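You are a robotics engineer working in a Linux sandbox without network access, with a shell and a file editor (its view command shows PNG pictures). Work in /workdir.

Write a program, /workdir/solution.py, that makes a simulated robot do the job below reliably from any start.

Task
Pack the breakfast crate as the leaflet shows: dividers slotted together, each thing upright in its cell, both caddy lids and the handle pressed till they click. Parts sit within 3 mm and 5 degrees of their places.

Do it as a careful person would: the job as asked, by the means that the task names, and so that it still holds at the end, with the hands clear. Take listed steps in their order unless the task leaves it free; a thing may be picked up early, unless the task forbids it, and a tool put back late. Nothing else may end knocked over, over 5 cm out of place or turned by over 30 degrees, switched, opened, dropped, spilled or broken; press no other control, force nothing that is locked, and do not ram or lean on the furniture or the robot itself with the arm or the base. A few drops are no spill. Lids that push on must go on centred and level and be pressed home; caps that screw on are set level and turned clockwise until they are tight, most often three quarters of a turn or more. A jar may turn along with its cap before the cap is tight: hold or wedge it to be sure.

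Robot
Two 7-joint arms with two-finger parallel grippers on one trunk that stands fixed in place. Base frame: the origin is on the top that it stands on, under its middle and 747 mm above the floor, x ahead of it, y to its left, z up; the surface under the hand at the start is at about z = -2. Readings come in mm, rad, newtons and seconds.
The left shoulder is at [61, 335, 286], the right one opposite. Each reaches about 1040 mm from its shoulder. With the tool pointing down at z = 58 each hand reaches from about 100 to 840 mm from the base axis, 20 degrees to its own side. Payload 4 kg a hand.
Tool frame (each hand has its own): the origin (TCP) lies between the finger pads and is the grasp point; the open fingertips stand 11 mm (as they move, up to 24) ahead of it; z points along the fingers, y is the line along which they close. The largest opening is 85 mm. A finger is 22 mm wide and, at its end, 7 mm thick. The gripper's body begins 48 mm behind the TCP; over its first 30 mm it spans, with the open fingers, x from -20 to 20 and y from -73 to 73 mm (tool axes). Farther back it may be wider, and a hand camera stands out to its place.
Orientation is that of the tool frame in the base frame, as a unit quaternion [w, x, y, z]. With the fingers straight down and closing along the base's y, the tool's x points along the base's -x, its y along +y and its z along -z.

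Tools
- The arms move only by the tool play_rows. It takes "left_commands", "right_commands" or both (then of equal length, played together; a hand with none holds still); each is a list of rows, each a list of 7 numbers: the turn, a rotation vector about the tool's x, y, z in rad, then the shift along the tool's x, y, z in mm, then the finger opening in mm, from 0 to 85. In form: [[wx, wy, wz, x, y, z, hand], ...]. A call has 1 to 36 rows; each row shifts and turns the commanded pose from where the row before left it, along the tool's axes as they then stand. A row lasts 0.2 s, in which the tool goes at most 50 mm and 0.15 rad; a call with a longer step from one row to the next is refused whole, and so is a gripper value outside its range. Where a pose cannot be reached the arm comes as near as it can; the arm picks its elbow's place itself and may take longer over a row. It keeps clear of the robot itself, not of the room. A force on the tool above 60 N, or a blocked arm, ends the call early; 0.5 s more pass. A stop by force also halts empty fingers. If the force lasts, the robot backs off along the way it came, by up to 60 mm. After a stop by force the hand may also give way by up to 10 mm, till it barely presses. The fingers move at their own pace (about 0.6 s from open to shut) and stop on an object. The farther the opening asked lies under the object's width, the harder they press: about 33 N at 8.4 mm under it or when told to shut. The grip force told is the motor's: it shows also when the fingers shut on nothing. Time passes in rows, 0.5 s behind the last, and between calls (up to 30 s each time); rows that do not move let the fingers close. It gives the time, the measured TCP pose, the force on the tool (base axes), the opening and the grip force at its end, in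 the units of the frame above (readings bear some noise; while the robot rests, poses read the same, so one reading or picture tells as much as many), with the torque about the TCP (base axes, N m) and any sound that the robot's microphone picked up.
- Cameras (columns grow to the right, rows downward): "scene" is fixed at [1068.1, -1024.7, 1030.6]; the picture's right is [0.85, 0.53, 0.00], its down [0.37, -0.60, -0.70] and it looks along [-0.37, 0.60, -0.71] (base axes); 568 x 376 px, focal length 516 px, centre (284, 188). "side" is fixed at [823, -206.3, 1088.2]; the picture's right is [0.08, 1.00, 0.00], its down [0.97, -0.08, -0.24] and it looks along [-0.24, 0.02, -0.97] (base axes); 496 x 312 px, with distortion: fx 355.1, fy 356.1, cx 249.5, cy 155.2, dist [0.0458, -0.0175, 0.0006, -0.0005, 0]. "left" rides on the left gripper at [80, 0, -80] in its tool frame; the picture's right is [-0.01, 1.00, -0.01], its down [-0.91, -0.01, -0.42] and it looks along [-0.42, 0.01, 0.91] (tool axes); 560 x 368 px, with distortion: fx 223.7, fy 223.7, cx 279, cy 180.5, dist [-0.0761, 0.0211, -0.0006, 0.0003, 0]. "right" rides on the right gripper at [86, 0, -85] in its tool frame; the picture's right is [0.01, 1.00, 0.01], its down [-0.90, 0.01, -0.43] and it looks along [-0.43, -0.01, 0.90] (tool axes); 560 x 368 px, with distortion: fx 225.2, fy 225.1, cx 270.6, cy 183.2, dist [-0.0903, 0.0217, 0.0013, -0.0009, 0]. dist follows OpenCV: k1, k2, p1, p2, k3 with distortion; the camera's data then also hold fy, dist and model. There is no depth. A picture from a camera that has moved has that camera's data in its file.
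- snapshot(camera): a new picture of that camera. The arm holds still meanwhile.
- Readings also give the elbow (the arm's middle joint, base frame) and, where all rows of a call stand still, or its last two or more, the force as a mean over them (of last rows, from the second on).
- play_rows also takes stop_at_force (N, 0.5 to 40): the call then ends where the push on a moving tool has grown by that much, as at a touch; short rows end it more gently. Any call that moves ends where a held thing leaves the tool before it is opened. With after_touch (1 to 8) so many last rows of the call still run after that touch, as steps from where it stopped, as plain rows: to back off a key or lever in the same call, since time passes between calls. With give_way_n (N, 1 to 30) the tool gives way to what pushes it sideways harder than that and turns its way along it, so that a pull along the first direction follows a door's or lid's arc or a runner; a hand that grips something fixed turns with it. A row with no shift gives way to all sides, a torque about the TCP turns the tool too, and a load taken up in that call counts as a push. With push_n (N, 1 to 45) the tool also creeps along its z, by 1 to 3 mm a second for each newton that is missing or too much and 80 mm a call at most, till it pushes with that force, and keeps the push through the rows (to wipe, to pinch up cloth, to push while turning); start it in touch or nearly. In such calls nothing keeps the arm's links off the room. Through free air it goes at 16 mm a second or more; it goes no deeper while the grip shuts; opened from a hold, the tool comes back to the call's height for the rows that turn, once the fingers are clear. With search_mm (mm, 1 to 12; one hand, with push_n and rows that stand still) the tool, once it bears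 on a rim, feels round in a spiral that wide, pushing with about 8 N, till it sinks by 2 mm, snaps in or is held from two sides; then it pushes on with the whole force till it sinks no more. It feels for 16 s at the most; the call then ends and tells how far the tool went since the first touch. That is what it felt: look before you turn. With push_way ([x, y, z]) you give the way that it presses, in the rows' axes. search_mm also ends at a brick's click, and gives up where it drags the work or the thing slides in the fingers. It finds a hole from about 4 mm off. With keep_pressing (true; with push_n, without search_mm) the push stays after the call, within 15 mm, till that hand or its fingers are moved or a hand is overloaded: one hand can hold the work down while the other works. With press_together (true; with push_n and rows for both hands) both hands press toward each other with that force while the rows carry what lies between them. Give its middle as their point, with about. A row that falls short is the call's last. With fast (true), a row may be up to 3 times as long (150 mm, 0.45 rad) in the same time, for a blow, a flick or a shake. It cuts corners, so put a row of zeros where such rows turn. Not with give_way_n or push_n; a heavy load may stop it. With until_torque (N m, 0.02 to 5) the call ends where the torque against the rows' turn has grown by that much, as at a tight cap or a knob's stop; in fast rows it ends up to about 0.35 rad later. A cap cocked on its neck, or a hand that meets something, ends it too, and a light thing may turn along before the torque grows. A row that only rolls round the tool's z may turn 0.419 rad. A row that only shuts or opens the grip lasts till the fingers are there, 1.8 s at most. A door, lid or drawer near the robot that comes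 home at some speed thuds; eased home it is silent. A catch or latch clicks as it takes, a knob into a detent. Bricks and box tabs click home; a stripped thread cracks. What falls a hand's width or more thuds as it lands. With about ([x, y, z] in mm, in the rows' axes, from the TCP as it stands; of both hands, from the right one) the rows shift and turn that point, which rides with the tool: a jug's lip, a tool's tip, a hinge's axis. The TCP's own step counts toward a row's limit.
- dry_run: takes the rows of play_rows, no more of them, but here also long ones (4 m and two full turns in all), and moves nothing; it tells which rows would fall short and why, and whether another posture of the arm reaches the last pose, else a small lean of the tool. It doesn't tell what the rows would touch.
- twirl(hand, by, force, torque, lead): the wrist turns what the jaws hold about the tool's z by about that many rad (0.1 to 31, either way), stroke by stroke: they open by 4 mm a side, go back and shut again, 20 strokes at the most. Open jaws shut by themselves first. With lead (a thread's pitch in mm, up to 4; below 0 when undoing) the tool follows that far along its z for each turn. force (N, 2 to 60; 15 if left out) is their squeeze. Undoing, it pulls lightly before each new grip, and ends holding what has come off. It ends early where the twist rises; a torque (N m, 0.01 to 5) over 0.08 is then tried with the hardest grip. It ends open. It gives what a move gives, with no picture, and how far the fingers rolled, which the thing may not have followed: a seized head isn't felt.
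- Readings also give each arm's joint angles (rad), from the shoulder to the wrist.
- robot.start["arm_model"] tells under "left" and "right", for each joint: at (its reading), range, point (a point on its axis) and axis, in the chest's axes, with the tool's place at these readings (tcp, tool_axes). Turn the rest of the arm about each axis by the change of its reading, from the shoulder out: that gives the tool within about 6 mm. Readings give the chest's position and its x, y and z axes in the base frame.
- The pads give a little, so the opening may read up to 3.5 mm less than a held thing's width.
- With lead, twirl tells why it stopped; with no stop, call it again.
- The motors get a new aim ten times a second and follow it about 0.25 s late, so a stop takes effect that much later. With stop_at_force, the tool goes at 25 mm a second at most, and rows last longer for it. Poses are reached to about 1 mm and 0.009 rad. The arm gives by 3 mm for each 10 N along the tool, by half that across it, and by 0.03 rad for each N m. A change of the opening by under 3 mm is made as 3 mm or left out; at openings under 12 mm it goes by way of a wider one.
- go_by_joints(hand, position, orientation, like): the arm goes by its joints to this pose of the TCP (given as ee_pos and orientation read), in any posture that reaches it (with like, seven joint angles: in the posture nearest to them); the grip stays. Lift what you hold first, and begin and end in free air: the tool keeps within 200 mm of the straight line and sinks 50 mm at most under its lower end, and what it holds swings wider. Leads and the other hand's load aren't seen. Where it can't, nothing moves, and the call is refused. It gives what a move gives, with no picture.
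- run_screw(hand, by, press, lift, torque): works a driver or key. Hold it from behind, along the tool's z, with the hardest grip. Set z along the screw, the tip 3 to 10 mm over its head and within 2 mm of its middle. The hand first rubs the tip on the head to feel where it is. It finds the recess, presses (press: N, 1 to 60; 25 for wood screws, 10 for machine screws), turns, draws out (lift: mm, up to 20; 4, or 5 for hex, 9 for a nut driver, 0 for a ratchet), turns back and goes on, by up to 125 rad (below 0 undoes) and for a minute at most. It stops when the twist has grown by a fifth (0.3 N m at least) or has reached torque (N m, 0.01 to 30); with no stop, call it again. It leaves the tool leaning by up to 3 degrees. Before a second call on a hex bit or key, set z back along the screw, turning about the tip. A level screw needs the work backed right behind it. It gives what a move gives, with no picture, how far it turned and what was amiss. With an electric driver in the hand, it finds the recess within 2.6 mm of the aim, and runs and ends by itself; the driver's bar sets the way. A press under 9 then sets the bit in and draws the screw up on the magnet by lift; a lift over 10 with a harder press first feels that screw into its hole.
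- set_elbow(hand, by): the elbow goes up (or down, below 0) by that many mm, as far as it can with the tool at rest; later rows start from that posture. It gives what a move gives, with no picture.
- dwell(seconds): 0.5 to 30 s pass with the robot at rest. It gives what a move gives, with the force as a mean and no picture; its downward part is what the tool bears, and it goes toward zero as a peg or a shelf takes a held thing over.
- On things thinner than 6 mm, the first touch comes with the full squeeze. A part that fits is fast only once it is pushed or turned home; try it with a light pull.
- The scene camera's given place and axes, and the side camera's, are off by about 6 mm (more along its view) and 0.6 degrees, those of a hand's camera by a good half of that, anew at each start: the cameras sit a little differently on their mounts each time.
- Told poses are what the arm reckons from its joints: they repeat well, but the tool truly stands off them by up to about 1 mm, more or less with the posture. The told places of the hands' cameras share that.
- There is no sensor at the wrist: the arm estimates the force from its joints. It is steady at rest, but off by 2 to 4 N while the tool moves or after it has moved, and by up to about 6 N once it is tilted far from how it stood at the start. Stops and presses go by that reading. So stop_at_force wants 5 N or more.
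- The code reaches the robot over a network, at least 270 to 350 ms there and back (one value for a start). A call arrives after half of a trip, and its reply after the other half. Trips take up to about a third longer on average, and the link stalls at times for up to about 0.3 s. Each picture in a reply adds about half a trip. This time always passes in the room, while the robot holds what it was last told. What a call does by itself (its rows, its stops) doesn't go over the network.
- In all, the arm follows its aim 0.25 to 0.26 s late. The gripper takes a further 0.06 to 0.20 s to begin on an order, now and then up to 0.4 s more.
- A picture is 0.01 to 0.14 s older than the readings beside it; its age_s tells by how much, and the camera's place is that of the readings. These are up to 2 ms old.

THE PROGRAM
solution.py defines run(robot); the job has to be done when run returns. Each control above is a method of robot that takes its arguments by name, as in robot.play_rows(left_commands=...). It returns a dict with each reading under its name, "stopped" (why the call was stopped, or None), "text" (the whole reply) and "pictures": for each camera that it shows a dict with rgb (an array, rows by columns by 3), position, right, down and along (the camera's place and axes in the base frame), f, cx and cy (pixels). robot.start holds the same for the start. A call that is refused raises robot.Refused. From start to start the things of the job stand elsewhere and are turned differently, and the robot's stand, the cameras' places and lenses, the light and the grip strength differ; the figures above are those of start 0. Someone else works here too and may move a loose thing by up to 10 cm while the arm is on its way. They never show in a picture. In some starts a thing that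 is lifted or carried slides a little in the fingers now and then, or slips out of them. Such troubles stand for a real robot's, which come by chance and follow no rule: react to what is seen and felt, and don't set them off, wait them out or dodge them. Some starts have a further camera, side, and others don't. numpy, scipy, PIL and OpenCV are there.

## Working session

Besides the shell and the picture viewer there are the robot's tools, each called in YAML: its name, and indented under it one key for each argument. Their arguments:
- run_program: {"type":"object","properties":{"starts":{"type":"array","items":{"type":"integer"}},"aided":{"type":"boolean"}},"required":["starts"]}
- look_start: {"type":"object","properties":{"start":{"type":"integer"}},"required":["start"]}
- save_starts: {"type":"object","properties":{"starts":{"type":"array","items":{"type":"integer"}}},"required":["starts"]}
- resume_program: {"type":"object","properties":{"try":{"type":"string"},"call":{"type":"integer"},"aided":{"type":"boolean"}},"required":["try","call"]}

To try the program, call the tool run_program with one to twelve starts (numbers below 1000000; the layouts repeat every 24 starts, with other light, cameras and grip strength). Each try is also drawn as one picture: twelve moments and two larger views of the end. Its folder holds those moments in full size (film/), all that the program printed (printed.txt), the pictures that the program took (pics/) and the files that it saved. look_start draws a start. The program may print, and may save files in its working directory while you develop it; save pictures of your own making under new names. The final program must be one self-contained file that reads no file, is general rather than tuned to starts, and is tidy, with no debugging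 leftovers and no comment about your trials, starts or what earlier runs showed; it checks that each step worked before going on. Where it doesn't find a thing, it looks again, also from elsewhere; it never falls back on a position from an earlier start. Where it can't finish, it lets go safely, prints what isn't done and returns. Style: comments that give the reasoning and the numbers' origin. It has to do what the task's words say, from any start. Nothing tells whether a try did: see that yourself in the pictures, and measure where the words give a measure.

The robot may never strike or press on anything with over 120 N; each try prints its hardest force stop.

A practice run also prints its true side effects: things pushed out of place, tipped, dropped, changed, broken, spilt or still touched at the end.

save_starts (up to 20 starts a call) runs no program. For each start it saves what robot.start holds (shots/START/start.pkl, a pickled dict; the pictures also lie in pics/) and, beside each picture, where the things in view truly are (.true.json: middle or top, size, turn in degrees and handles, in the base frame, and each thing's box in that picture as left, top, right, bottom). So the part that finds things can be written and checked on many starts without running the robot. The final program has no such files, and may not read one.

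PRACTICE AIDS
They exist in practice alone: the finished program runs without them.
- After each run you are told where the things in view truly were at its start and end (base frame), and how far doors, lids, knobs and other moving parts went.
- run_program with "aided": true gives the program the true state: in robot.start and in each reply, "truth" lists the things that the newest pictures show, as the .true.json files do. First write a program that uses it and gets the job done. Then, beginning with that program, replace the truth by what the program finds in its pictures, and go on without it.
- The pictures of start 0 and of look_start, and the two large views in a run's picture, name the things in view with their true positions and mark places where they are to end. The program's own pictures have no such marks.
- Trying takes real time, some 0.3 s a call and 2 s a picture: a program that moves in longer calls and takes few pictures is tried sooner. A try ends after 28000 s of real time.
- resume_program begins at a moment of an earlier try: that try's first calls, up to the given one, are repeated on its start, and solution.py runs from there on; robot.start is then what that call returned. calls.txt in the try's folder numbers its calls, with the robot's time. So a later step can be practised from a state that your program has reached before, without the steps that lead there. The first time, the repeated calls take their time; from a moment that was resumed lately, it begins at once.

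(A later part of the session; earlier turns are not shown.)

```bash
cd /workdir; cat src/i_job.py; cat src/h_grasp.py
```

```text
# ----------------------------------------------------------------------------------------------
# The job
# ----------------------------------------------------------------------------------------------

# The leaflet's steps in their order. Each part has its place in the crate's frame: x, y, z and turn.
LID_SEAT = 68.0     # of a closed lid's lower rim, over its caddy's foot
STEPS = [
    {"long divider 1": (-30, 0, FLOOR, 90), "long divider 2": (30, 0, FLOOR, 90)},
    {"short divider 1": (0, -60, FLOOR, 0), "short divider 2": (0, 0, FLOOR, 0), "short divider 3": (0, 60, FLOOR, 0)},
    {"milk": (-60, -90, FLOOR, 0), "orange juice": (-60, -30, FLOOR, 0),
     "berry juice": (-60, 30, FLOOR, 0), "water": (-60, 90, FLOOR, 0)},
    {"tea": (0, -90, FLOOR, 0), "muesli": (0, -30, FLOOR, 0),
     "biscuits": (0, 30, FLOOR, 0), "coffee": (0, 90, FLOOR, 0)},
    {"tea lid": (0, -90, FLOOR + LID_SEAT, 0), "coffee lid": (0, 90, FLOOR + LID_SEAT, 0)},
    {"jam": (60, -90, FLOOR, 0), "salt": (60, -30, FLOOR, 0),
     "pepper": (60, 30, FLOOR, 0), "honey": (60, 90, FLOOR, 0)},
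    {"handle": (0, 0, 13, 90)}]
PLACES = {name: place for step in STEPS for name, place in step.items()}
SHAPES = {name: ROUND[name][0] if name in ROUND else {"long": LONG, "short": SHORT, "handle": HANDLE}[name.split()[0]]
          for name in PLACES}


def needed_for(name):
    """What must be done before a part: the dividers of earlier steps, a lid's caddy, and for the handle all else."""
    earlier = itertools.chain(*itertools.takewhile(lambda step: name not in step, STEPS))
    return {other for other in earlier if "divider" in other or name in (other + " lid", "handle")}


# Where the hands look from at first, in the crate's frame: eye, aim on the table, heading of the camera's side.
# Each hand sees the crate at three turns of its wrist, which its calibration needs.
SURVEY = {
    "left": [((150, 0, 280), (20, 0), 0), ((-20, 30, 280), (-20, 30), 0), ((0, 230, 280), (0, 50), 90),
             ((30, 520, 330), (30, 330), 90), ((130, 400, 340), (50, 380), 0), ((110, 250, 300), (40, 250), 0),
             ((30, 150, 310), (30, 350), -90), ((0, -60, 280), (0, 40), -90)],
    "right": [((0, -520, 320), (0, -370), -90), ((0, -250, 280), (0, -70), -90), ((170, 0, 280), (40, 0), 0),
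              ((200, -250, 320), (110, -250), 0), ((200, -470, 320), (110, -450), 0),
              ((-40, -420, 320), (-170, -420), 0), ((-40, -200, 320), (-170, -220), 0),
              ((-20, -10, 300), (-110, 0), 0), ((0, 60, 280), (0, -40), 90), ((0, -200, 320), (0, -380), 90)]}


class Lookout(Cell):
    """Finds and measures the parts."""

    def __init__(self, robot):
        super().__init__(robot)
        self.vouched = set()    # parts that one picture doubted and several then showed in the same place
        self.tours = 0

    def loose(self):
        held = [arm.load for arm in self.arms.values()]
        return [body for name, body in self.bodies.items() if name not in self.packed and body not in held]

    def tour(self):
        """Both hands look over the whole table, each time from somewhat other places."""
        frame, views = self.board.pose, {}
        aside = 50 * level(2.4 * self.tours) * (self.tours > 0)
        self.tours += 1
        for hand, arm in self.arms.items():
            arm.other.park()
            views[hand] = [arm.look() for eye, aim, yaw in SURVEY[hand]
                           if arm.face(frame(eye) + aside, frame((*aim, 0)), heading(frame.x) + yaw * DEG)]
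        return views

    def look_around(self, point):
        """Pictures of a spot from all sides, by the free hand that is better placed."""
        arm = min(self.arms.values(), key=lambda arm: (bool(arm.load), abs(norm(point - SHOULDER[arm.hand]) - 480)))
        arm.other.park()
        yaw, spot = heading(point - SHOULDER[arm.hand]), vec(*point[:2], self.board.pose.p[2])
        return [arm.look() for turn in vec(0, 90, 180, 270) * DEG
                if arm.face(spot + 130 * level(yaw + turn) + 290 * UP, spot, yaw + np.sin(turn))]

    def survey(self):
        self.crate = find_crate(list(self.first_views.values()))
        if not self.crate:
            raise Trouble("the crate isn't in sight")
        self.board = self.crate.at(self.crate.pose)
        views = self.tour()
        both = views["left"] + views["right"]
        fingers = [finger_view(views[hand], arm.camera) for hand, arm in self.arms.items()]
        self.crate = sharpen_crate(self.crate, both)
        calibrate(self.crate, both, fingers)
        self.board = self.crate.at(self.crate.pose)
        self.leaflet = find_leaflet(self.board, both)
        for hand in HANDS:
            set_white(self.leaflet, views[hand])
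        self.find(set(PLACES) - set(ROUND), views["left"], self.board.point(20, 300, 0), 260)
        self.find(ROUND, views["right"] + views["left"][:1], self.board.point(-20, -220, 0), 470)

    def find(self, names, views, middle, reach):
        """Enters those of the named parts that are missing and that the pictures show near a point."""
        names = [name for name in PLACES if name in names and name not in self.bodies]
        for kinds in ((HANDLE,), (LONG, SHORT)):
            shapes = [SHAPES[name] for name in names if SHAPES[name] in kinds]
            for body in find_bars(shapes, self.board, views, middle, reach, self.known()) if shapes else ():
                body.name = next(name for name in names if SHAPES[name] is body.shape and name not in self.bodies)
                self.bodies[body.name] = body
        if names := [name for name in names if name in ROUND]:
            found = find_round(names, self.board, self.leaflet, views, middle, reach, self.known())
            self.bodies.update({name: body for name, (_, body) in found.items()})

    def doubted(self, views, point, reach):
        """The loose parts near a point that the pictures should show at their places, but don't."""
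        def missed(body):
            others = self.around(body)
            seen = fit(body.at(body.pose), views, others, (3, 2), "xy")
            if 20 < support(seen, views, others)[1] and rating(seen, views, others) < .5: print("   weak", body.name, round(rating(seen, views, others), 2), np.round(support(seen, views, others, 1.3), 2))  #DBG
            return support(seen, views, others)[1] > 20 and rating(seen, views, others) < 0.38

        return [body for body in self.loose() if norm((body.middle - point)[:2]) < reach and missed(body)]

    def search(self, name):
        """Looks for lost parts where they were last and, if the named one is still missing, everywhere."""
        while self.lost:
            point = next(iter(self.lost.values())).middle
            views = self.look_around(point)
            for body in self.doubted(views, point, 200):
                self.lose(body)
            near = [self.lost.pop(n) for n, old in list(self.lost.items()) if norm((old.middle - point)[:2]) < 200]
            self.find(PLACES, views, point, 300)
            for old in near:
                print("   searched", old.name, old.pose.p.round(), "->", old.name in self.bodies and (self.bodies[old.name].pose.p.round(), round(self.bodies[old.name].tilt / DEG)))  #DBG
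                if old.name in self.bodies and norm(self.bodies[old.name].middle - old.middle) < 5:
                    self.vouched.add(old.name)
        if name not in self.bodies:
            views = [view for some in self.tour().values() for view in some]
            for body in self.loose():
                if body in self.doubted(best_views(views, body.middle, 5), body.middle, 1):
                    del self.bodies[body.name]
            for y in (-300, 300):
                self.find(PLACES, views, self.board.point(-20, y, 0), 450)
        if name not in self.bodies:
            raise Trouble("it isn't in sight")

    def look_at_crate(self, arm):
        """A picture from each hand. The crate, with all in it, is put where the working arm sees it, and the other
        picture is moved to agree: that takes out the arms' own errors, and the crate's creeping under pushes."""
        views, others = [arm.look(), arm.other.look()], self.around(self.crate)
        both = fit(shift_search(self.crate.at(self.crate.pose), views, (6, 6, 0), 1.5, others), views, others, (3, 2), "xyY")
        seen = [fit(both.at(both.pose), [view], others, (1.5, 1), "xyY") for view in views]
        shares = [support(crate, [view], others)[0] for crate, view in zip(seen, views)]
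        print("    anchor", arm.hand, *[self.crate.pose.local(c.pose.p).round(1) for c in seen], np.round(shares, 2))  #DBG
        if shares[0] < 0.5:
            self.look_round_crate()
            raise Trouble("the crate isn't where it was")
        self.move_crate(seen[0].pose)
        views[1].told = seen[0].pose * seen[1].pose.inverse() * views[1].told
        return views[:1 + (shares[1] > 0.5)]

    def look_round_crate(self):
        """Pictures of the crate from all sides, in which it is found anew."""
        views, old = self.look_around(self.crate.middle), self.crate.pose
        tries, others = [self.crate.at(old)], self.around(self.crate)
        if found := find_crate(views):
            turn = wrap(2 * (heading(found.pose.x) - heading(old.x))) / 2
            tries.append(self.crate.at(Pose(rot(turn * UP) @ old.R, (*found.pose.p[:2], old.p[2]))))
        for crate in tries:
            fit(shift_search(crate, views, (8, 8, 0), 2, others), views, others, (3, 2, 1.5), "xyY")
        self.move_crate(max(tries, key=lambda crate: support(crate, views, others)[0]).pose)
        return views

    def move_crate(self, pose):
        change, self.crate.pose = pose * self.crate.pose.inverse(), pose
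        for name in self.packed:
            self.bodies[name].pose = change * self.bodies[name].pose

    def measure_load(self, arm, views):
        """Finds how a part sits in the fingers. It can only shift and turn in the plane of the pads."""
        body, pads, others, free = arm.load, backed(arm.pose, -12), self.around(arm.load), "xzP"
        if body.shape is HANDLE:        # its round bar can also roll between the pads
            pads, free = Pose(body.pose.R, body.point(0, 0, HANDLE_BAR)), "xzPR"
        before = body.pose  #DBG

        def evidence(guess):
            share, count = support(fit(guess, views, others, (4, 2, 1, 1), free, pads), views, others)
            return (share - 0.2) * count        # a fifth of any outline meets edges by chance

        tries = [(1.2 * evidence(body), body.pose)]      # mostly it hasn't slid
        for turn, axis in itertools.product(range(-24, 25, 4), (pads.y, pads.x)[:len(free) - 2]):
            slid = body.at(body.pose.turned(rot(turn * DEG * axis), pads.p))
            tries.append((evidence(shift_search(slid, views, (21, 0, 21), 1.5, others, pads.R)), slid.pose))
        body.pose = max(tries, key=lambda pair: pair[0])[1]
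        print("    load", pads.local((body.pose * before.inverse())(pads.p)).round(1), round((rotvec(body.pose.R @ before.R.T) @ pads.y) / DEG, 1), [np.round(support(body, [v], others), 2).tolist() for v in views], "slid" * (body.pose is not tries[0][1]), round(max([t[0] for t in tries[1:]]) / tries[0][0], 2))  #DBG
        arm.take_up(body)

    def measure_packed(self, name, views):
        """Fits a part that stands at its height in the crate. Returns its way off its place; None if it isn't there."""
        body, place = self.bodies[name], self.place_of(name)
        others = self.around(*self.group(name))
        seen = body.at(Pose(place.R, (*body.pose.p[:2], place.p[2])))
        if name in ROUND:
            fit(shift_search(seen, views, (7, 7, 0), 1, others), views, others, (2, 1, 1), "xy")
        else:
            seen = fit(body.at(place), views, others, (3, 2, 1), "yzP", Pose(place.R, seen.middle))
        print("    packed", name, place.local(seen.pose.p).round(1), round(seen.tilt / DEG, 1), [np.round(support(seen, [v], others, 1.3), 2).tolist() for v in views], round(rating(seen, views, others), 2))  #DBG
        if support(seen, views, others, 1.3)[0] < 0.45:
            return None
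        for part in self.group(name):
            part.pose = self.place_of(part.name).shifted((seen.pose.p - place.p) * (name in ROUND))
        ends = np.array([seen.point(x, 0, 0) - place((x * seen.scale, 0, 0)) for x in (-seen.shape.half, seen.shape.half)])
        return norm(np.maximum(ends, (-np.inf, -np.inf, 0))).max()      # nothing sinks into the floor

    def group(self, name):
        """A part, and with a lid its caddy."""
        return [self.bodies[part] for part in {name, name.removesuffix(" lid")}]

    def place_of(self, name):
        x, y, z, turn = PLACES[name]
        return Pose(self.crate.pose.R @ rot(turn * DEG * UP), self.crate.point(x, y, z))


# ----------------------------------------------------------------------------------------------
# Grasps
# ----------------------------------------------------------------------------------------------

class Grasp:
    """A tool pose in a body's frame, with the width held, the opening on the way in, and a merit (0 at best)."""

    def __init__(self, tips, way, yaw, width, opening, merit):
        self.pose = Pose(tool_axes(way, yaw), tips - way * tip_reach(width))
        self.width, self.opening, self.merit = width, opening, merit


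def top_grasps(body, pitches=(0, -12, 12, -24, 24)):
    """Grasps from above, with which a thing can go into its place.

    The hand may lean in the plane of its pads, which leaves the thing upright: 12 degrees add 64 mm to its reach.
    """
    shape, scale, yaws = body.shape, body.scale, (0, np.pi)
    if shape is HANDLE:
        width, kinds = 16 * scale, [(0, 26, 45, 0)]     # place along the part, depth, opening, merit
    elif shape in (LONG, SHORT):
        # A deep grip near the middle holds best; between close neighbours a narrow, shallow one has to do.
        width, kinds = 4 * scale, [(x * scale, depth, opening, -abs(x) / 30 + (depth - 24) / 6 + 1 - 16 / opening)
                                   for x in ((0, -30, 30, -60, 60) if shape is LONG else (0, -55, 55))
                                   for depth in (24, 5.2) for opening in (16, 11, 8)]
    else:
        # As deep as leaves the fingertips above the dividers, and for a lid above the table.
        depth = {BOTTLE: 18, TUBE: 26, CADDY: 24, JAR: 18, SHAKER: 23, LID: 11.5}[shape]
        width, yaws = 2 * scale * shape.radius_at(shape.height - np.arange(depth - 4)).max(), np.arange(0, 360, 15) * DEG
        kinds = [(0, depth * scale, width + spare, 1.3 - 24 / spare) for spare in (9, 18)]
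    return [Grasp(vec(x, 0, body.height - depth + 0.1 * abs(pitch)),
                  np.sin(pitch * DEG) * level(yaw) - np.cos(pitch * DEG) * UP, yaw, width, opening, merit - abs(pitch) / 8)
            for x, depth, opening, merit in kinds for pitch in pitches for yaw in yaws]


def side_grasps(body):
    """Grasps across a round thing that leave its top 40 mm free for the other hand."""
    grasps = []
    for z, pitch, around in itertools.product(np.arange(13, min(body.height - 42, 62), 8), (-35, -18, 0, 18, 35),
                                              np.arange(-45, 46, 15)):
        out = level(heading(body.pose.R[2]) + around * DEG)
        way = -np.cos(pitch * DEG) * out - np.sin(pitch * DEG) * UP
        width = 2 * body.scale * body.shape.radius_at(z / body.scale)
        merit = -abs(z - 0.4 * body.height) / 20 - abs(pitch) / 20 - abs(around) / 15
        grasps += [Grasp(z * UP + past * way, way, heading(out) + yaw, width, width + spare, merit + 1.2 - 24 / spare)
                   for yaw in (0, np.pi) for past, spare in ((13, 20), (13, 10), (5, 6))]
    return grasps


def grasps_of(body):
    return top_grasps(body) if body.tilt < 30 * DEG else side_grasps(body)


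def by_top(hold):
    return hold.z[2] < -0.8


def room_for(pose, opening, width, obstacles):
    """The room that the fingers have on their way in to a grasp and as they close."""
    room = clearance([pose], width, obstacles)
    return room if room < -6 else min(room, clearance([backed(pose, back) for back in (0, 15, 60)], opening, obstacles))


def cramp(room):
    """What a lack of room takes off a grasp's merit. Places are known to about 1 mm, so below that it is steep."""
    return 10 * max(0.8 - room, 0) + 0.4 * max(8 - room, 0) if room > -6 else np.inf


def effort(hand, pose):
    """What an awkward posture takes off a merit."""
    worst = max(strain(hand, pose), strain(hand, backed(pose, 70)))
    return 8 * worst ** 2 + 0.4 * abs(posture(hand, pose)[3]) if worst < 1 else np.inf


def meeting_axes(give, take):
    """Turns of a body at which two hands, with these poses in its frame, come from either side and from above."""
    across = unit(give.z - take.z)
    down = unit(give.z + take.z - 0.01 * give.x)
    own = np.array([across, unit(cross(down, across)), unit(cross(across, cross(down, across)))])
    return [rot(bearing * DEG * UP) @ rot(tilt * DEG * EX) @ rot(slope * DEG * EY) @ FLIP @ own
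            for bearing in range(0, 360, 15) for tilt in (-40, -20, 0, 20, 40) for slope in (-15, 0, 15)]
```

```bash
cd /workdir; cat src/g_arm.py
```

```text
# ----------------------------------------------------------------------------------------------
# Moving an arm
# ----------------------------------------------------------------------------------------------

FLIP = np.diag([1.0, -1, -1])


def tool_axes(way, yaw):
    """A tool that points down with its x (the camera's side) at this heading, then leans onto `way`."""
    return turn_onto(-UP, way) @ rot(yaw * UP) @ FLIP


def posture(hand, pose):
    """The arm with its elbow up: elbow, wrist, bend of the wrist and roll of the last joint."""
    wrist = pose((0, 0, -WRIST_TO_TCP))
    span = wrist - SHOULDER[hand]
    side = unit(cross(UP, span))
    cosine = (UPPER_ARM ** 2 + span @ span - FOREARM ** 2) / (2 * UPPER_ARM * norm(span))
    elbow = SHOULDER[hand] + UPPER_ARM * rot(-side * np.arccos(np.clip(cosine, -1, 1))) @ unit(span)
    forearm = unit(wrist - elbow)
    hinge = unit(cross(forearm, pose.z))
    if hinge @ side < -0.5:
        hinge = -hinge
    return elbow, wrist, angle_between(forearm, pose.z), np.arctan2(hinge @ pose.x, -hinge @ pose.y)


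def strain(hand, pose):
    """How near a pose takes the arm to an end of its range: 0 is at ease, 1 is at the end."""
    _, wrist, bend, roll = posture(hand, pose)
    span = wrist - SHOULDER[hand]
    return max(0, (norm(span) - 650) / 80, (330 - norm(span)) / 75, (160 - norm(span[:2])) / 100,
               (bend - 1.7) / 0.33, (abs(roll) - 2.2) / 0.8, (0.45 - bend) / 0.5)


def wound_yaw(hand, pose):
    """The tool's yaw, counted so that going from one value to another never passes the wrist's stop."""
    yaw = heading(turn_onto(pose.z, -UP) @ pose.x)
    _, wrist, _, roll = posture(hand, pose)
    near = heading(wrist - SHOULDER[hand]) + roll
    return near + wrap(yaw - near)


def glide(hand, start, end, pace, swing=0.14):
    """Poses from start (left out) to end on a straight line, at most `pace` mm and `swing` rad apart."""
    distance, angle = start.gap(end)
    if angle < 0.6:
        count = int(max(distance / pace, angle / swing)) + 1
        return [start.toward(end, (k + 1) / count) for k in range(count)]
    first, last = wound_yaw(hand, start), wound_yaw(hand, end)
    leans = [rotvec(turn_onto(-UP, pose.z)) for pose in (start, end)]
    count = int(max(distance / pace, angle / swing)) + 1
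    while True:
        poses = [Pose(rot(leans[0] + t * (leans[1] - leans[0])) @ rot((first + t * (last - first)) * UP) @ FLIP,
                      start.p + t * (end.p - start.p)) for t in np.linspace(0, 1, count + 1)]
        widest = max(a.gap(b)[1] for a, b in zip(poses, poses[1:]))
        if widest <= swing:
            return poses[1:]
        count = int(count * widest / swing) + 1


def raised(hand, pose, height):
    """A pose lifted to a height, and drawn in toward the shoulder as far as that would overstretch the arm."""
    span, rise = pose((0, 0, -WRIST_TO_TCP)) - SHOULDER[hand], max(height - pose.p[2], 0)
    excess = norm(span[:2]) - np.sqrt(max(norm(span), 710) ** 2 - (span[2] + rise) ** 2)
    return pose.shifted(rise * UP - max(excess, 0) * level(heading(span)))


def planned_solids(hand, pose):
    return arm_solids(hand, pose, posture(hand, pose)[0], 85)


def arm_room(hand, pose, solids):
    """The room between some solids and the forearm, whose radius is 55 mm."""
    return solids.distance(np.linspace(*posture(hand, pose)[:2], 6)).min() - 55


def best_first(options, deduction):
    """Yields (merit, option) from the best down. The costly deduction is worked out only where it matters."""
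    queue = [(-merit, k, False, option) for k, (merit, option) in enumerate(options)]
    heapq.heapify(queue)
    while queue:
        cost, k, final, option = heapq.heappop(queue)
        if final:
            yield -cost, option
        elif (extra := deduction(option)) < np.inf:
            heapq.heappush(queue, (cost + extra, k, True, option))


def alike(a, b):
    """Two tool poses of which one won't do where the other didn't."""
    distance, angle = a.gap(b)
    return distance < 25 and angle < 25 * DEG


class Trouble(Exception):
    """A step did not work as planned."""


class Arm:
    def __init__(self, cell, hand):
        self.cell, self.hand, self.side = cell, hand, np.sign(SHOULDER[hand][1])
        self.opening = 85.0
        self.camera = self.pose.inverse() * cell.first_views[hand].told
        self.load = self.hold = None        # the body in the fingers, and its pose in the tool frame
        self.least_width = 0.0              # fingers that come closer than this have lost their load

    @property
    def pose(self):
        return tool_pose(self.cell.readings, self.hand)

    @property
    def width(self):
        return self.cell.readings[self.hand + "_gripper_width"]

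    @property
    def force(self):  #DBG
        return vec(*self.cell.readings[self.hand + "_ft_force"])  #DBG

    @property  #DBG
    def other(self):
        return self.cell.arms[HANDS[self.hand == HANDS[0]]]

    @property
    def solids(self):
        return robot_solids(self.cell.readings, [self.hand])

    @property
    def cargo(self):
        return self.hold(self.load.shape.cloud * self.load.scale) if self.load else np.zeros((0, 3))

    def take_up(self, body):
        # A part may slide onto a neck that is 5 mm narrower; the thinnest part is 4 mm thick.
        self.load, self.hold, self.least_width = body, self.pose.inverse() * body.pose, max(self.width - 7, 2)

    def route(self, corners, pace, swing=0.14):
        """Poses a row apart. The arm lags its aim, so it rests for a row at each corner so as not to cut it."""
        poses = []
        for a, b in chain([self.pose, *corners]):
            poses += [a] + glide(self.hand, a, b, pace, swing)
        return poses[1:]

    def rows(self, poses):
        return {self.hand + "_commands": [[*map(float, (*rotvec(a.R.T @ b.R), *a.local(b.p), self.opening))]
                                          for a, b in chain([self.pose] + poses)]}

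    def can(self, corners):
        try:
            text = self.cell.robot.dry_run(**self.rows(self.route(corners, 400, 0.7)))["text"]
        except self.cell.robot.Refused:
            return False
        if "every row is in reach" not in text: print("   dry", self.hand, text[:300])  #DBG
        return "every row is in reach" in text

    def play(self, poses, **options):
        """Plays one call's worth of poses. Returns why it was stopped, if it was."""
        return self.cell.call("play_rows", **self.rows(poses), **options)["stopped"]

    def go(self, corners, pace, **options):
        poses = self.route(corners, pace)
        for first in range(0, len(poses), 36):
            if stopped := self.play(poses[first:first + 36], **options):
                return stopped

    def settle(self, pose):
        """A short way in free air, unless the tool is there to within the arm's own scatter."""
        distance, angle = pose.gap(self.pose)
        if (distance > 1.2 or angle > 0.6 * DEG) and (stopped := self.go([pose], 20)):
            raise Trouble(stopped)

    def feel_to(self, pose):
        """Goes slowly and stops at a touch: 9 N, twice the force's error. Returns whether there was one."""
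        return bool(self.go([pose], 3, stop_at_force=9))

    def touch_down(self, pose):
        """Lowers to the pose and a little further, till the tool bears on something and stays behind its aim."""
        for depth in (4, 8, 12, 16):
            goal = pose.shifted(-depth * UP)
            if self.feel_to(goal) or self.pose.p[2] - goal.p[2] > 1.5:
                return

    def thread(self, seat):
        """Takes a divider's ends past the crate's rim. Returns where its seat lies then.

        It has only 0.6 mm of play at each end, less than the cameras tell. So one end dips in well inside its wall
        and slides up to it (the loose crate gives way); then the other end is sure to be clear of the rim.
        """
        def tool(along, height, dip):
            tilt = rot(dip / self.load.shape.half * EY)
            return seat * Pose(tilt, (along, 0, (RIM - FLOOR) * self.load.scale + height)) * self.hold.inverse()

        if stopped := self.go([tool(0, 7, 0), tool(-2.2, 7, 4.5), tool(-2.2, 0, 4.5), tool(2.2, 0, 4.5), tool(2.2, -5, 0)], 3):
            raise Trouble(stopped)
        return seat * Pose(p=(seat.local(self.load.pose.p)[0] - 0.5, 0, 0))

    def stir(self, pose, radius):
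        """Rubs in a small circle round a pose's plumb line, 2 mm (4 N) into the touch, to find a slot."""
        middle = pose.shifted((self.pose.p[2] - pose.p[2] - 2) * UP)
        self.play([middle.shifted(radius * level(a)) for a in np.arange(0, 7, 0.6)] + [middle])

    def rise(self, height, pace=15):
        self.go([self.pose.shifted(height * UP)], pace)

    def grip(self, opening):
        if opening != self.opening:
            self.opening = float(np.clip(opening, 0, 85))
            self.play([self.pose])

    def let_go(self, opening, back=60):
        self.load = None
        self.grip(opening)
        self.go([backed(self.pose, back)], 15)

    def ways_to(self, goal):
        """Clear ways to a pose, the lowest first: straight, over the top, or in a bow round the shoulder."""
        start, cargo = self.pose, self.cargo
        known = Solids.join([self.cell.obstacles(self.load), self.other.solids])
        # Things may have been moved unseen, so a longer way stays above the tallest of them everywhere.
        aloft = Solids.join([known, self.cell.layer(BOTTLE.height - 6)]) if norm((goal.p - start.p)[:2]) > 30 else known

        def clear(corners, obstacles, margin):
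            poses = [pose for a, b in chain(corners) for pose in glide(self.hand, a, b, 20, 0.15)]
            return all(strain(self.hand, pose) < 1.1 and clearance([pose], self.opening, obstacles, cargo) > margin
                       for pose in poses)

        tight = [min(clearance([pose], self.opening, known, cargo) - 1, 4) for pose in (start, goal)]
        if clear([start, goal], aloft, 18) or alike(start, goal) and clear([start, goal], known, min(tight)):
            yield [goal]
        low = min(start.p[2], goal.p[2])
        for bow, height in itertools.product((0, 120, 240), low + vec(0, 25, 50, 80, 120, 170, 230, 300)):
            over = [raised(self.hand, pose, height) for pose in (start, goal)]
            if bow:
                poses = glide(self.hand, *over, 20)
                middle = poses[len(poses) // 2]
                over.insert(1, middle.shifted(bow * level(heading(middle.p - SHOULDER[self.hand]))))
            if clear(over, aloft, 18) and clear([start, over[0]], known, tight[0]) \
                    and clear([over[-1], goal], known, tight[1]):
                yield [b for a, b in chain([start, *over, goal]) if max(a.gap(b)) > 1e-3]

    def travel(self, goal, then=()):
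        """Goes through free air to a pose from which the poses `then` are in reach too. Returns whether it could."""
        while self.pose.gap(goal)[0] > 8 or self.pose.gap(goal)[1] > 3 * DEG:
            for corners in itertools.islice(self.ways_to(goal), 0, 7, 3):
                if self.can([*corners, *then]):
                    if stopped := self.go(corners, 40):
                        raise Trouble(stopped)
                    return True
            if not self.unwind():
                print("   no way", self.hand, goal.p.round(), goal.z.round(2))  #DBG
                return False
        return True

    def unwind(self):
        """The elbow drifts round as the arm works; this brings it back on top. Returns whether it did."""
        def wound():
            return abs(self.cell.readings[self.hand + "_joint angles"][2]) > 0.5

        pose = raised(self.hand, self.pose, 340)
        if not wound() or strain(self.hand, pose) > 0.9 or clearance([pose], 85, self.other.solids) < 30:
            return False
        _, wrist, bend, roll = posture(self.hand, pose)
        like = [-self.side * heading(wrist - SHOULDER[self.hand]), 0.4, 0, 1.4, 0, bend, -self.side * roll]
        self.go([pose], 40)
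        try:
            self.cell.call("go_by_joints", hand=self.hand, position=pose.p.tolist(), like=[*map(float, like)],
                           orientation=np.roll(Rotation.from_matrix(pose.R).as_quat(), 1).tolist())
        except self.cell.robot.Refused:
            return False
        return not wound()

    def park(self):
        """Out to the arm's own side, high above everything. Returns whether it went."""
        out = vec(300, 170 * self.side, 80)
        pose = Pose(tool_axes(-UP, heading(out)), SHOULDER[self.hand] + out)
        went = not alike(pose, self.pose) and self.travel(pose)
        if went:
            self.unwind()
        return went

    def crowded(self, poses):
        other = self.other.solids
        return min(clearance(poses, 85, other, self.cargo), arm_room(self.hand, poses[0], other)) < 25

    def reach(self, goal, then):
        """Like travel, but the other arm makes way where it has to."""
        if self.crowded([goal, *then]):
            self.other.park()
        return self.travel(goal, then) or self.other.park() and self.travel(goal, then)

    def viewpoint(self, eye, target, yaw):
        """The tool's pose that puts its camera at `eye`, aimed at `target`, the tool's x about at `yaw`."""
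        along = unit(target - eye)
        right = unit(cross(along, level(yaw)))
        return Pose(np.array([right, cross(along, right), along]).T, eye) * self.camera.inverse()

    def take_post(self, options, keep_off=None):
        """Takes the open hand to the best of some (merit, pose) that it reaches with ease. Returns whether it could."""
        arms = Solids.join([self.other.solids, keep_off or self.other.solids])
        obstacles = Solids.join([self.cell.obstacles(), arms])

        def deduction(pose):
            effort = strain(self.hand, pose)
            if effort > 0.85 or arm_room(self.hand, pose, arms) < 30 or clearance([pose], 85, obstacles) < 30:
                return np.inf
            return 20 * max(0, effort - 0.45)

        tried = []
        for _, pose in best_first(options, deduction):
            if not any(alike(pose, other) for other in tried):
                if self.travel(pose):
                    self.grip(0 if self.load else 85)
                    return True
                tried.append(pose)
            if len(tried) == 4:
                break
        return False

    def face(self, eye, target, yaw):
        """Takes the camera to that viewpoint or near it."""
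        steps = range(-200, 201, 40)
        return self.take_post((-np.hypot(dx, dy) / 50 - abs(turn) / 30,
                               self.viewpoint(eye + (dx, dy, 0), target, yaw + turn * DEG))
                              for dx, dy, turn in itertools.product(steps, steps, range(-60, 61, 30)))

    def look(self):
        return self.cell.snapshot(self.hand)


class Cell:
    """The robot, and what it knows of the table."""

    def __init__(self, robot):
        self.robot, self.readings = robot, robot.start
        self.mounts = {name: Mount() for name in robot.start["pictures"]}
        self.first_views = {name: View(picture, self.mounts[name], robot_solids(self.readings))
                            for name, picture in robot.start["pictures"].items()}
        self.arms = {hand: Arm(self, hand) for hand in HANDS}
        self.crate = self.leaflet = None
        self.board = None       # the crate as it stood at first, which gives the board's frame
        self.bodies = {}        # the parts whose places are known, by name
        self.lost = {}          # where the parts were last that have yet to be looked for
        self.packed = set()     # the names of the parts in the crate
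        self.task = None        # the name of the part that is being worked on
        self.clicked = set()    # the names of those at which a click was heard

    def call(self, name, **arguments):
        self.readings = getattr(self.robot, name)(**arguments)
        if any(sound in str(self.readings.get("heard")) for sound in ("snap", "click")):
            self.clicked.add(self.task)
        for arm in self.arms.values():
            if arm.load:
                arm.load.pose = arm.pose * arm.hold
                if arm.width < arm.least_width:
                    self.lose(arm.load)
                    raise Trouble("it slipped out of the fingers")
        return self.readings

    def snapshot(self, camera):
        picture = self.robot.snapshot(camera=camera)["pictures"][camera]
        return View(picture, self.mounts[camera], robot_solids(self.readings))

    def lose(self, body):
        self.lost[body.name] = self.bodies.pop(body.name)
        self.packed.discard(body.name)
        for arm in self.arms.values():
            if arm.load is body:
                arm.load = None

    def known(self, *but):
        return [body for body in (self.crate, self.leaflet, *self.bodies.values()) if body and body not in but]

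    def around(self, *but):
        """What may hide a thing from a camera."""
        return Solids.join(body.solids for body in self.known(*but))

    def layer(self, height):
        """All the space up to a height over the board."""
        return Solids.box((-2000, 2000), (-2000, 2000), (-500, height)).placed(self.board.pose, self.board.scale)

    def obstacles(self, *but):
        """What a hand may run into. Before the first look round, that is all up to the handle's height."""
        posts = [Solids.rod((0, 0, 0), (0, 0, 900), 30), Solids.rod((0, 0, 0), (0, 0, 20), 55)]
        posts += [Solids.rod(shoulder * (1, 1, 0), shoulder + 120 * UP, 60) for shoulder in SHOULDER.values()]
        return Solids.join([self.around(*but), *posts, self.layer(-BOARD_THICKNESS if self.leaflet else 135),
                            Solids.box(BOARD_X, BOARD_Y, (-50, 0)).placed(self.board.pose, self.board.scale)])
```

```bash
cd /workdir; cat src/d_shapes.py src/e_find.py
```

```text
# ----------------------------------------------------------------------------------------------
# The parts of the kit. Their measures were read off close pictures; the whole kit comes a few
# percent larger or smaller, and that one factor is measured on the crate.
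# ----------------------------------------------------------------------------------------------

def dotted(pieces, pitch, width):
    """Points along straight pieces, each given as (start, end, further numbers): point, direction, numbers."""
    rows = [np.zeros((0, 6 + width))]
    for a, b, first, last in pieces:
        a, b = vec(*a), vec(*b)
        count = max(round(norm(b - a) / pitch), 1)
        ends = np.r_[a, unit(b - a), first], np.r_[b, unit(b - a), last]
        rows.append(np.linspace(*ends, 2 * count + 1)[1::2])
    return np.split(np.concatenate(rows), (3, 6), 1)


class Shape:
    """Solids and what outlines them: `lines` that always show (start, end and maybe the lighter side),
    `corners` that count only against the background (start, end, the two faces' normals), and `cones`
    (start, end, their radii)."""

    def __init__(self, solids, lines=(), corners=(), cones=(), height=0.0, half=0.0, pitch=5):
        self.solids, self.height, self.half = Solids.join(solids), height, half
        self.lines = dotted([(a, b, *(side or [np.zeros(3)]) * 2) for a, b, *side in lines], pitch, 3)
        self.corners = dotted([(a, b, np.r_[m, n], np.r_[m, n]) for a, b, m, n in corners], pitch, 6)
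        slopes = [(r1 - r0) / norm(vec(*b) - a) for a, b, r0, r1 in cones]
        self.cones = dotted([(a, b, (r0, k), (r1, k)) for (a, b, r0, r1), k in zip(cones, slopes)], pitch, 2)

    def cloud(self):
        return self.solids.surface(12)

    def outline(self, eye):
        """Points, tangents and lighter sides of the edges, and of the cones where the sight grazes them."""
        centre, axis, numbers = self.cones
        radius, slope = numbers[:, :1], numbers[:, 1:]
        along = ((eye - centre) * axis).sum(1, keepdims=True)
        facing = eye - centre - along * axis
        cosine = (radius + slope * along) / (norm(facing)[:, None] + 1e-9)
        grazed = np.abs(cosine[:, 0]) < 0.95
        points, tangents, normals = self.corners
        contour = ((eye - points) * normals[:, :3]).sum(1) * ((eye - points) * normals[:, 3:]).sum(1) < 0
        parts = [self.lines, [v[contour] for v in (points, tangents, 0 * points)]]
        for side in (-1, 1):
            out = unit(cosine * facing + side * np.sqrt(np.maximum(1 - cosine ** 2, 0)) * cross(axis, facing))
            parts.append([v[grazed] for v in (centre + radius * out, unit(axis + slope * out), 0 * out)])
        return [np.concatenate(column) for column in zip(*parts)]


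class Body:
    """A shape at a place. Its origin is the middle of its underside, its z is up when it stands."""

    def __init__(self, name, shape, pose, scale):
        self.name, self.shape, self.pose, self.scale = name, shape, pose, scale

    def at(self, pose):
        return Body(self.name, self.shape, pose, self.scale)

    def point(self, *local):
        return self.pose(vec(*local) * self.scale)

    @property
    def height(self):
        return self.shape.height * self.scale

    @property
    def middle(self):
        return self.point(0, 0, self.shape.height / 2)

    @property
    def top(self):
        return self.point(0, 0, self.shape.height)

    @property
    def tilt(self):
        return angle_between(self.pose.z, UP)

    @property
    def solids(self):
        return self.shape.solids.placed(self.pose, self.scale)

    def outline(self, eye):
        eye = self.pose.local(eye) / self.scale
        points, tangents, lighter = self.shape.outline(eye)
        seen = ~self.shape.solids.hides(points, eye, -0.4)
        return self.pose(points[seen] * self.scale), tangents[seen] @ self.pose.R.T, lighter[seen] @ self.pose.R.T


def chain(corners):
    return list(zip(corners, corners[1:]))


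def rectangle(x, y, z):
    return chain([(-x, -y, z), (x, -y, z), (x, y, z), (-x, y, z), (-x, -y, z)])


def ring(radius, z, count=24):
    return chain([radius / np.cos(np.pi / count) * level(a) + z * UP for a in np.linspace(0, 2 * np.pi, count + 1)])


class Lathe(Shape):
    """A round thing, from its profile of (radius, height). `plain` are heights that show its own colour,
    `lettering` is the height of its printed name."""

    def __init__(self, profile, plain, lettering=0.0, rings=()):
        cones = [(z0 * UP, z1 * UP, r0, r1) for (r0, z0), (r1, z1) in chain(profile) if z1 - z0 > 3]
        solids = [Solids.rod(a, b, min(r0, r1)) for a, b, r0, r1 in cones]
        solids += [Solids.rod(a, a + t * (b - a), r0 + t * (r1 - r0))
                   for a, b, r0, r1 in cones if r0 - r1 > 3 for t in (0.2, 0.45, 0.7)]
        lines = [piece for circle in (profile[0], profile[-1], *rings) for piece in ring(*circle)]
        super().__init__(solids, lines, cones=cones, height=profile[-1][1])
        self.profile, self.plain, self.lettering = np.array(profile), plain, lettering
        self.radius = self.profile[:, 0].max()

    def radius_at(self, z):
        return np.interp(z, self.profile[:, 1], self.profile[:, 0])


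BOTTLE = Lathe([(20.7, 1), (21.3, 3), (21.5, 74.5), (12, 101.5), (14.6, 102), (14.4, 114)], (12, 30, 82), 58)
TUBE = Lathe([(21.2, 0.5), (21.6, 92)], (15, 45, 80), 67)
CADDY = Lathe([(20.8, 0), (20.8, 33), (21.4, 35), (21.4, 65), (19.5, 67), (19, 77)], (10, 25, 40), 57)
JAR = Lathe([(20.8, 1.5), (21.4, 4), (21.4, 49), (20.5, 52), (20.3, 65)], (9, 46, 58), 32, [(21.6, 17), (21.6, 41)])
SHAKER = Lathe([(19.8, 0.4), (20.4, 30), (20.4, 54), (19.7, 67), (15.5, 72)], (10, 22, 60), 44, [(19.7, 67)])
LID = Lathe([(21.5, 0), (21.5, 14.2)], (8,))

# The crate's frame: x points to its front, away from the leaflet, y to the side where the dividers wait.
FLOOR, RIM, DIVIDER_HEIGHT = 6.0, 38.0, 44.0
BOARD_X, BOARD_Y, BOARD_THICKNESS = (-114, 182), (-404, 404), 9.0
HANDLE_SPAN, HANDLE_BAR = 131.5, 123.2


def crate_shape(inner_x=88.6, inner_y=118.6, wall=7.8):
    outer_x, outer_y = inner_x + wall, inner_y + wall
    solids = [Solids.box((-outer_x, outer_x), (-outer_y, outer_y), (0, FLOOR))]
    lines = rectangle(outer_x, outer_y, 0)
    for s in (-1, 1):
        solids += [Solids.box((s * inner_x, s * outer_x), (-outer_y, outer_y), (0, RIM)),
                   Solids.box((-outer_x, outer_x), (s * inner_y, s * outer_y), (0, RIM))]
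        lines += [((s * inner_x, y - 20, RIM), (s * inner_x, y + 20, RIM), s * EX) for y in (-90, -30, 30, 90)]
        lines += [((x - 20, s * inner_y, RIM), (x + 20, s * inner_y, RIM), s * EY) for x in (-60, 0, 60)]
        lines += [((s * outer_x, -outer_y, RIM), (s * outer_x, outer_y, RIM), -EX * (s > 0)),
                  ((-outer_x, s * outer_y, RIM), (outer_x, s * outer_y, RIM), -s * EY)]
    return Shape(solids, lines, height=RIM)


def divider_shape(half, slots, slot_z):
    """A board on edge, along its x. Its slots open at the height `slot_z`."""
    top = DIVIDER_HEIGHT
    stops = [-half + 3] + [x + k for x in slots for k in (-5, 5)] + [half - 3]
    corners = []
    for s in (-1, 1):
        for z, out in ((0, -UP), (top, UP)):
            ends = stops if z == slot_z else (stops[0], stops[-1])
            corners += [((a, 2 * s, z), (b, 2 * s, z), s * EY, out) for a, b in zip(ends[::2], ends[1::2])]
        corners += [((k * half, 2 * s, 3), (k * half, 2 * s, top - 2), s * EY, k * EX) for k in (-1, 1)]
        corners += [((s * half, -1, top), (s * half, 1, top), s * EX, UP)] * 3
    return Shape([Solids.box((-half, half), (-2, 2), (0, top))], corners=corners, height=top, half=half)


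def handle_shape():
    """A round bar along x on two flat legs."""
    top = HANDLE_BAR + 8
    solids, corners = [Solids.rod((-HANDLE_SPAN, 0, HANDLE_BAR), (HANDLE_SPAN, 0, HANDLE_BAR), 8)], []
    for x in (-HANDLE_SPAN, HANDLE_SPAN):
        solids.append(Solids.box((x - 1.5, x + 1.5), (-8, 8), (0, top)))
        for k in (-1, 1):
            face = x + 1.5 * k
            corners += [((face, 8 * s, 6), (face, 8 * s, top), k * EX, s * EY) for s in (-1, 1)]
            corners += [((face, -7, z), (face, 7, z), k * EX, out) for z, out in ((0, -UP), (top, UP))]
    return Shape(solids, corners=corners, cones=[((-122, 0, HANDLE_BAR), (122, 0, HANDLE_BAR), 8, 8)],
                 height=top, half=HANDLE_SPAN)


def leaflet_shape(half=196, length=280):
    """A card that leans back at 60 degrees from its lower edge, with its prop behind it."""
    lean = Pose(rot(-30 * DEG * EY))
    corners = lean([(0, -half, 0), (0, half, 0), (0, half, length), (0, -half, length), (0, -half, 0)])
    inward = [unit(lean((0, 0, length / 2)) - (a + b) / 2) for a, b in chain(corners)]
    return Shape([Solids.box((-60, 0), (-half, half), (0, length)).placed(lean),
                  Solids.box((-200, -100), (-half, half), (0, 170))],
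                 [(a, b, side) for (a, b), side in zip(chain(corners), inward)], pitch=10)


def pads_shape(opening=85.2):
    w, tip = opening / 2, tip_reach(opening)
    lines = []
    for side in (-1, 1):
        lines += [((-7, side * w, tip), (7, side * w, tip)),
                  ((11, side * (w + 2), tip - 37.5), (11, side * (w + 6), tip - 37.5))]
        lines += [((x, side * y, tip - 4), (x, side * y, tip - 36)) for x, y in ((-11, w), (11, w + 1), (11, w + 6.6))]
    return Shape([], lines, pitch=1)


CRATE, HANDLE, LEAFLET, PADS = crate_shape(), handle_shape(), leaflet_shape(), pads_shape()
LONG, SHORT = divider_shape(118, (-60, 0, 60), DIVIDER_HEIGHT), divider_shape(88, (-30, 30), 0)
# ----------------------------------------------------------------------------------------------
# Finding things without a first guess
# ----------------------------------------------------------------------------------------------

def grid_points(frame, xs, ys, z=0.0):
    x, y = np.meshgrid(xs, ys, indexing="ij")
    return frame(np.stack([x, y, np.full(x.shape, z)], -1))


def edge_field(views, points):
    """Edges in a plane of grid points, as a mean over the views: strength times e^(2i direction).

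    Edges that truly lie in the plane fall on the same cells in every view; others are smeared out.
    """
    total, count = np.zeros(points.shape[:2] + (2,), np.float32), np.zeros(points.shape[:2], np.float32)
    for view in views:
        pixels, seen = view.project(points)
        seen &= view.sample(pixels, view.open) > 0.5
        total += seen[..., None] * orientations(tones_of(cv2.GaussianBlur(view.sample(pixels), (0, 0), 0.7)))
        count += seen
    return total / (count[..., None] + 0.3)


def peaks(score, spacing, most, least=0.0):
    """Indices of the highest local maxima."""
    top = (score == ndimage.maximum_filter(score, spacing)) & (score > least)
    return np.argwhere(top)[np.argsort(-score[top])[:most]]


def turned_field(field, angle):
    """The field in axes turned by `angle` about the grid's middle: above 0 for edges across the new x."""
    side = len(field)
    matrix = cv2.getRotationMatrix2D(((side - 1) / 2,) * 2, -angle / DEG, 1)
    return cv2.warpAffine(field @ np.float32([np.cos(2 * angle), np.sin(2 * angle)]), matrix, (side, side))


def find_crate(views):
    """The crate, by the rectangle of its rim, anywhere in the arms' reach. None if it isn't seen."""
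    pitch, rim = 3, 44
    cells = pitch * np.arange(-190, 191)
    middle = Pose(p=(480, 0, 0))
    field = edge_field(views, grid_points(middle, cells, cells, rim))
    half_x, half_y = round(92 / pitch), round(122 / pitch)
    angles = np.arange(-90, 90, 3) * DEG
    scores = []
    for angle in angles:
        across = turned_field(field, angle)
        long, short = cv2.blur(across, (2 * half_y, 5)), cv2.blur(-across, (5, 2 * half_x))
        sides = [np.roll(long, k * half_x, 0) for k in (-1, 1)] + [np.roll(short, k * half_y, 1) for k in (-1, 1)]
        scores.append(np.prod(np.maximum(sides, 0.02), 0))
    best, which = np.max(scores, 0), np.argmax(scores, 0)
    tried = []
    for i, j in peaks(best, 7, 5):
        R = rot(angles[which[i, j]] * UP)
        crate = Body("crate", CRATE, Pose(R, middle.p + R @ vec(cells[i], cells[j], rim - 38)), 1.0)
        fit(crate, views, reaches=(8, 6, 4), free="xyzY")
        tried.append((support(crate, views, within=4)[0], crate))
    score, crate = max(tried, key=lambda pair: pair[0], default=(0, None))
    return crate if score > 0.45 else None


def sharpen_crate(crate, views):
    """The crate's true size and height. Its two rim edges are easily mixed up, so several guesses are tried."""
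    tries = []
    for scale, rise in itertools.product((0.96, 0.987, 1.013, 1.04), (-7, 0, 7)):
        guess = Body("crate", CRATE, crate.pose.shifted(rise * UP), scale)
        fit(shift_search(guess, views, (8, 8, 0), 2), views, reaches=(3, 2), free="xyzYs")
        tries.append(guess)
    return max(tries, key=lambda body: support(body, views, within=1.5)[0])
```

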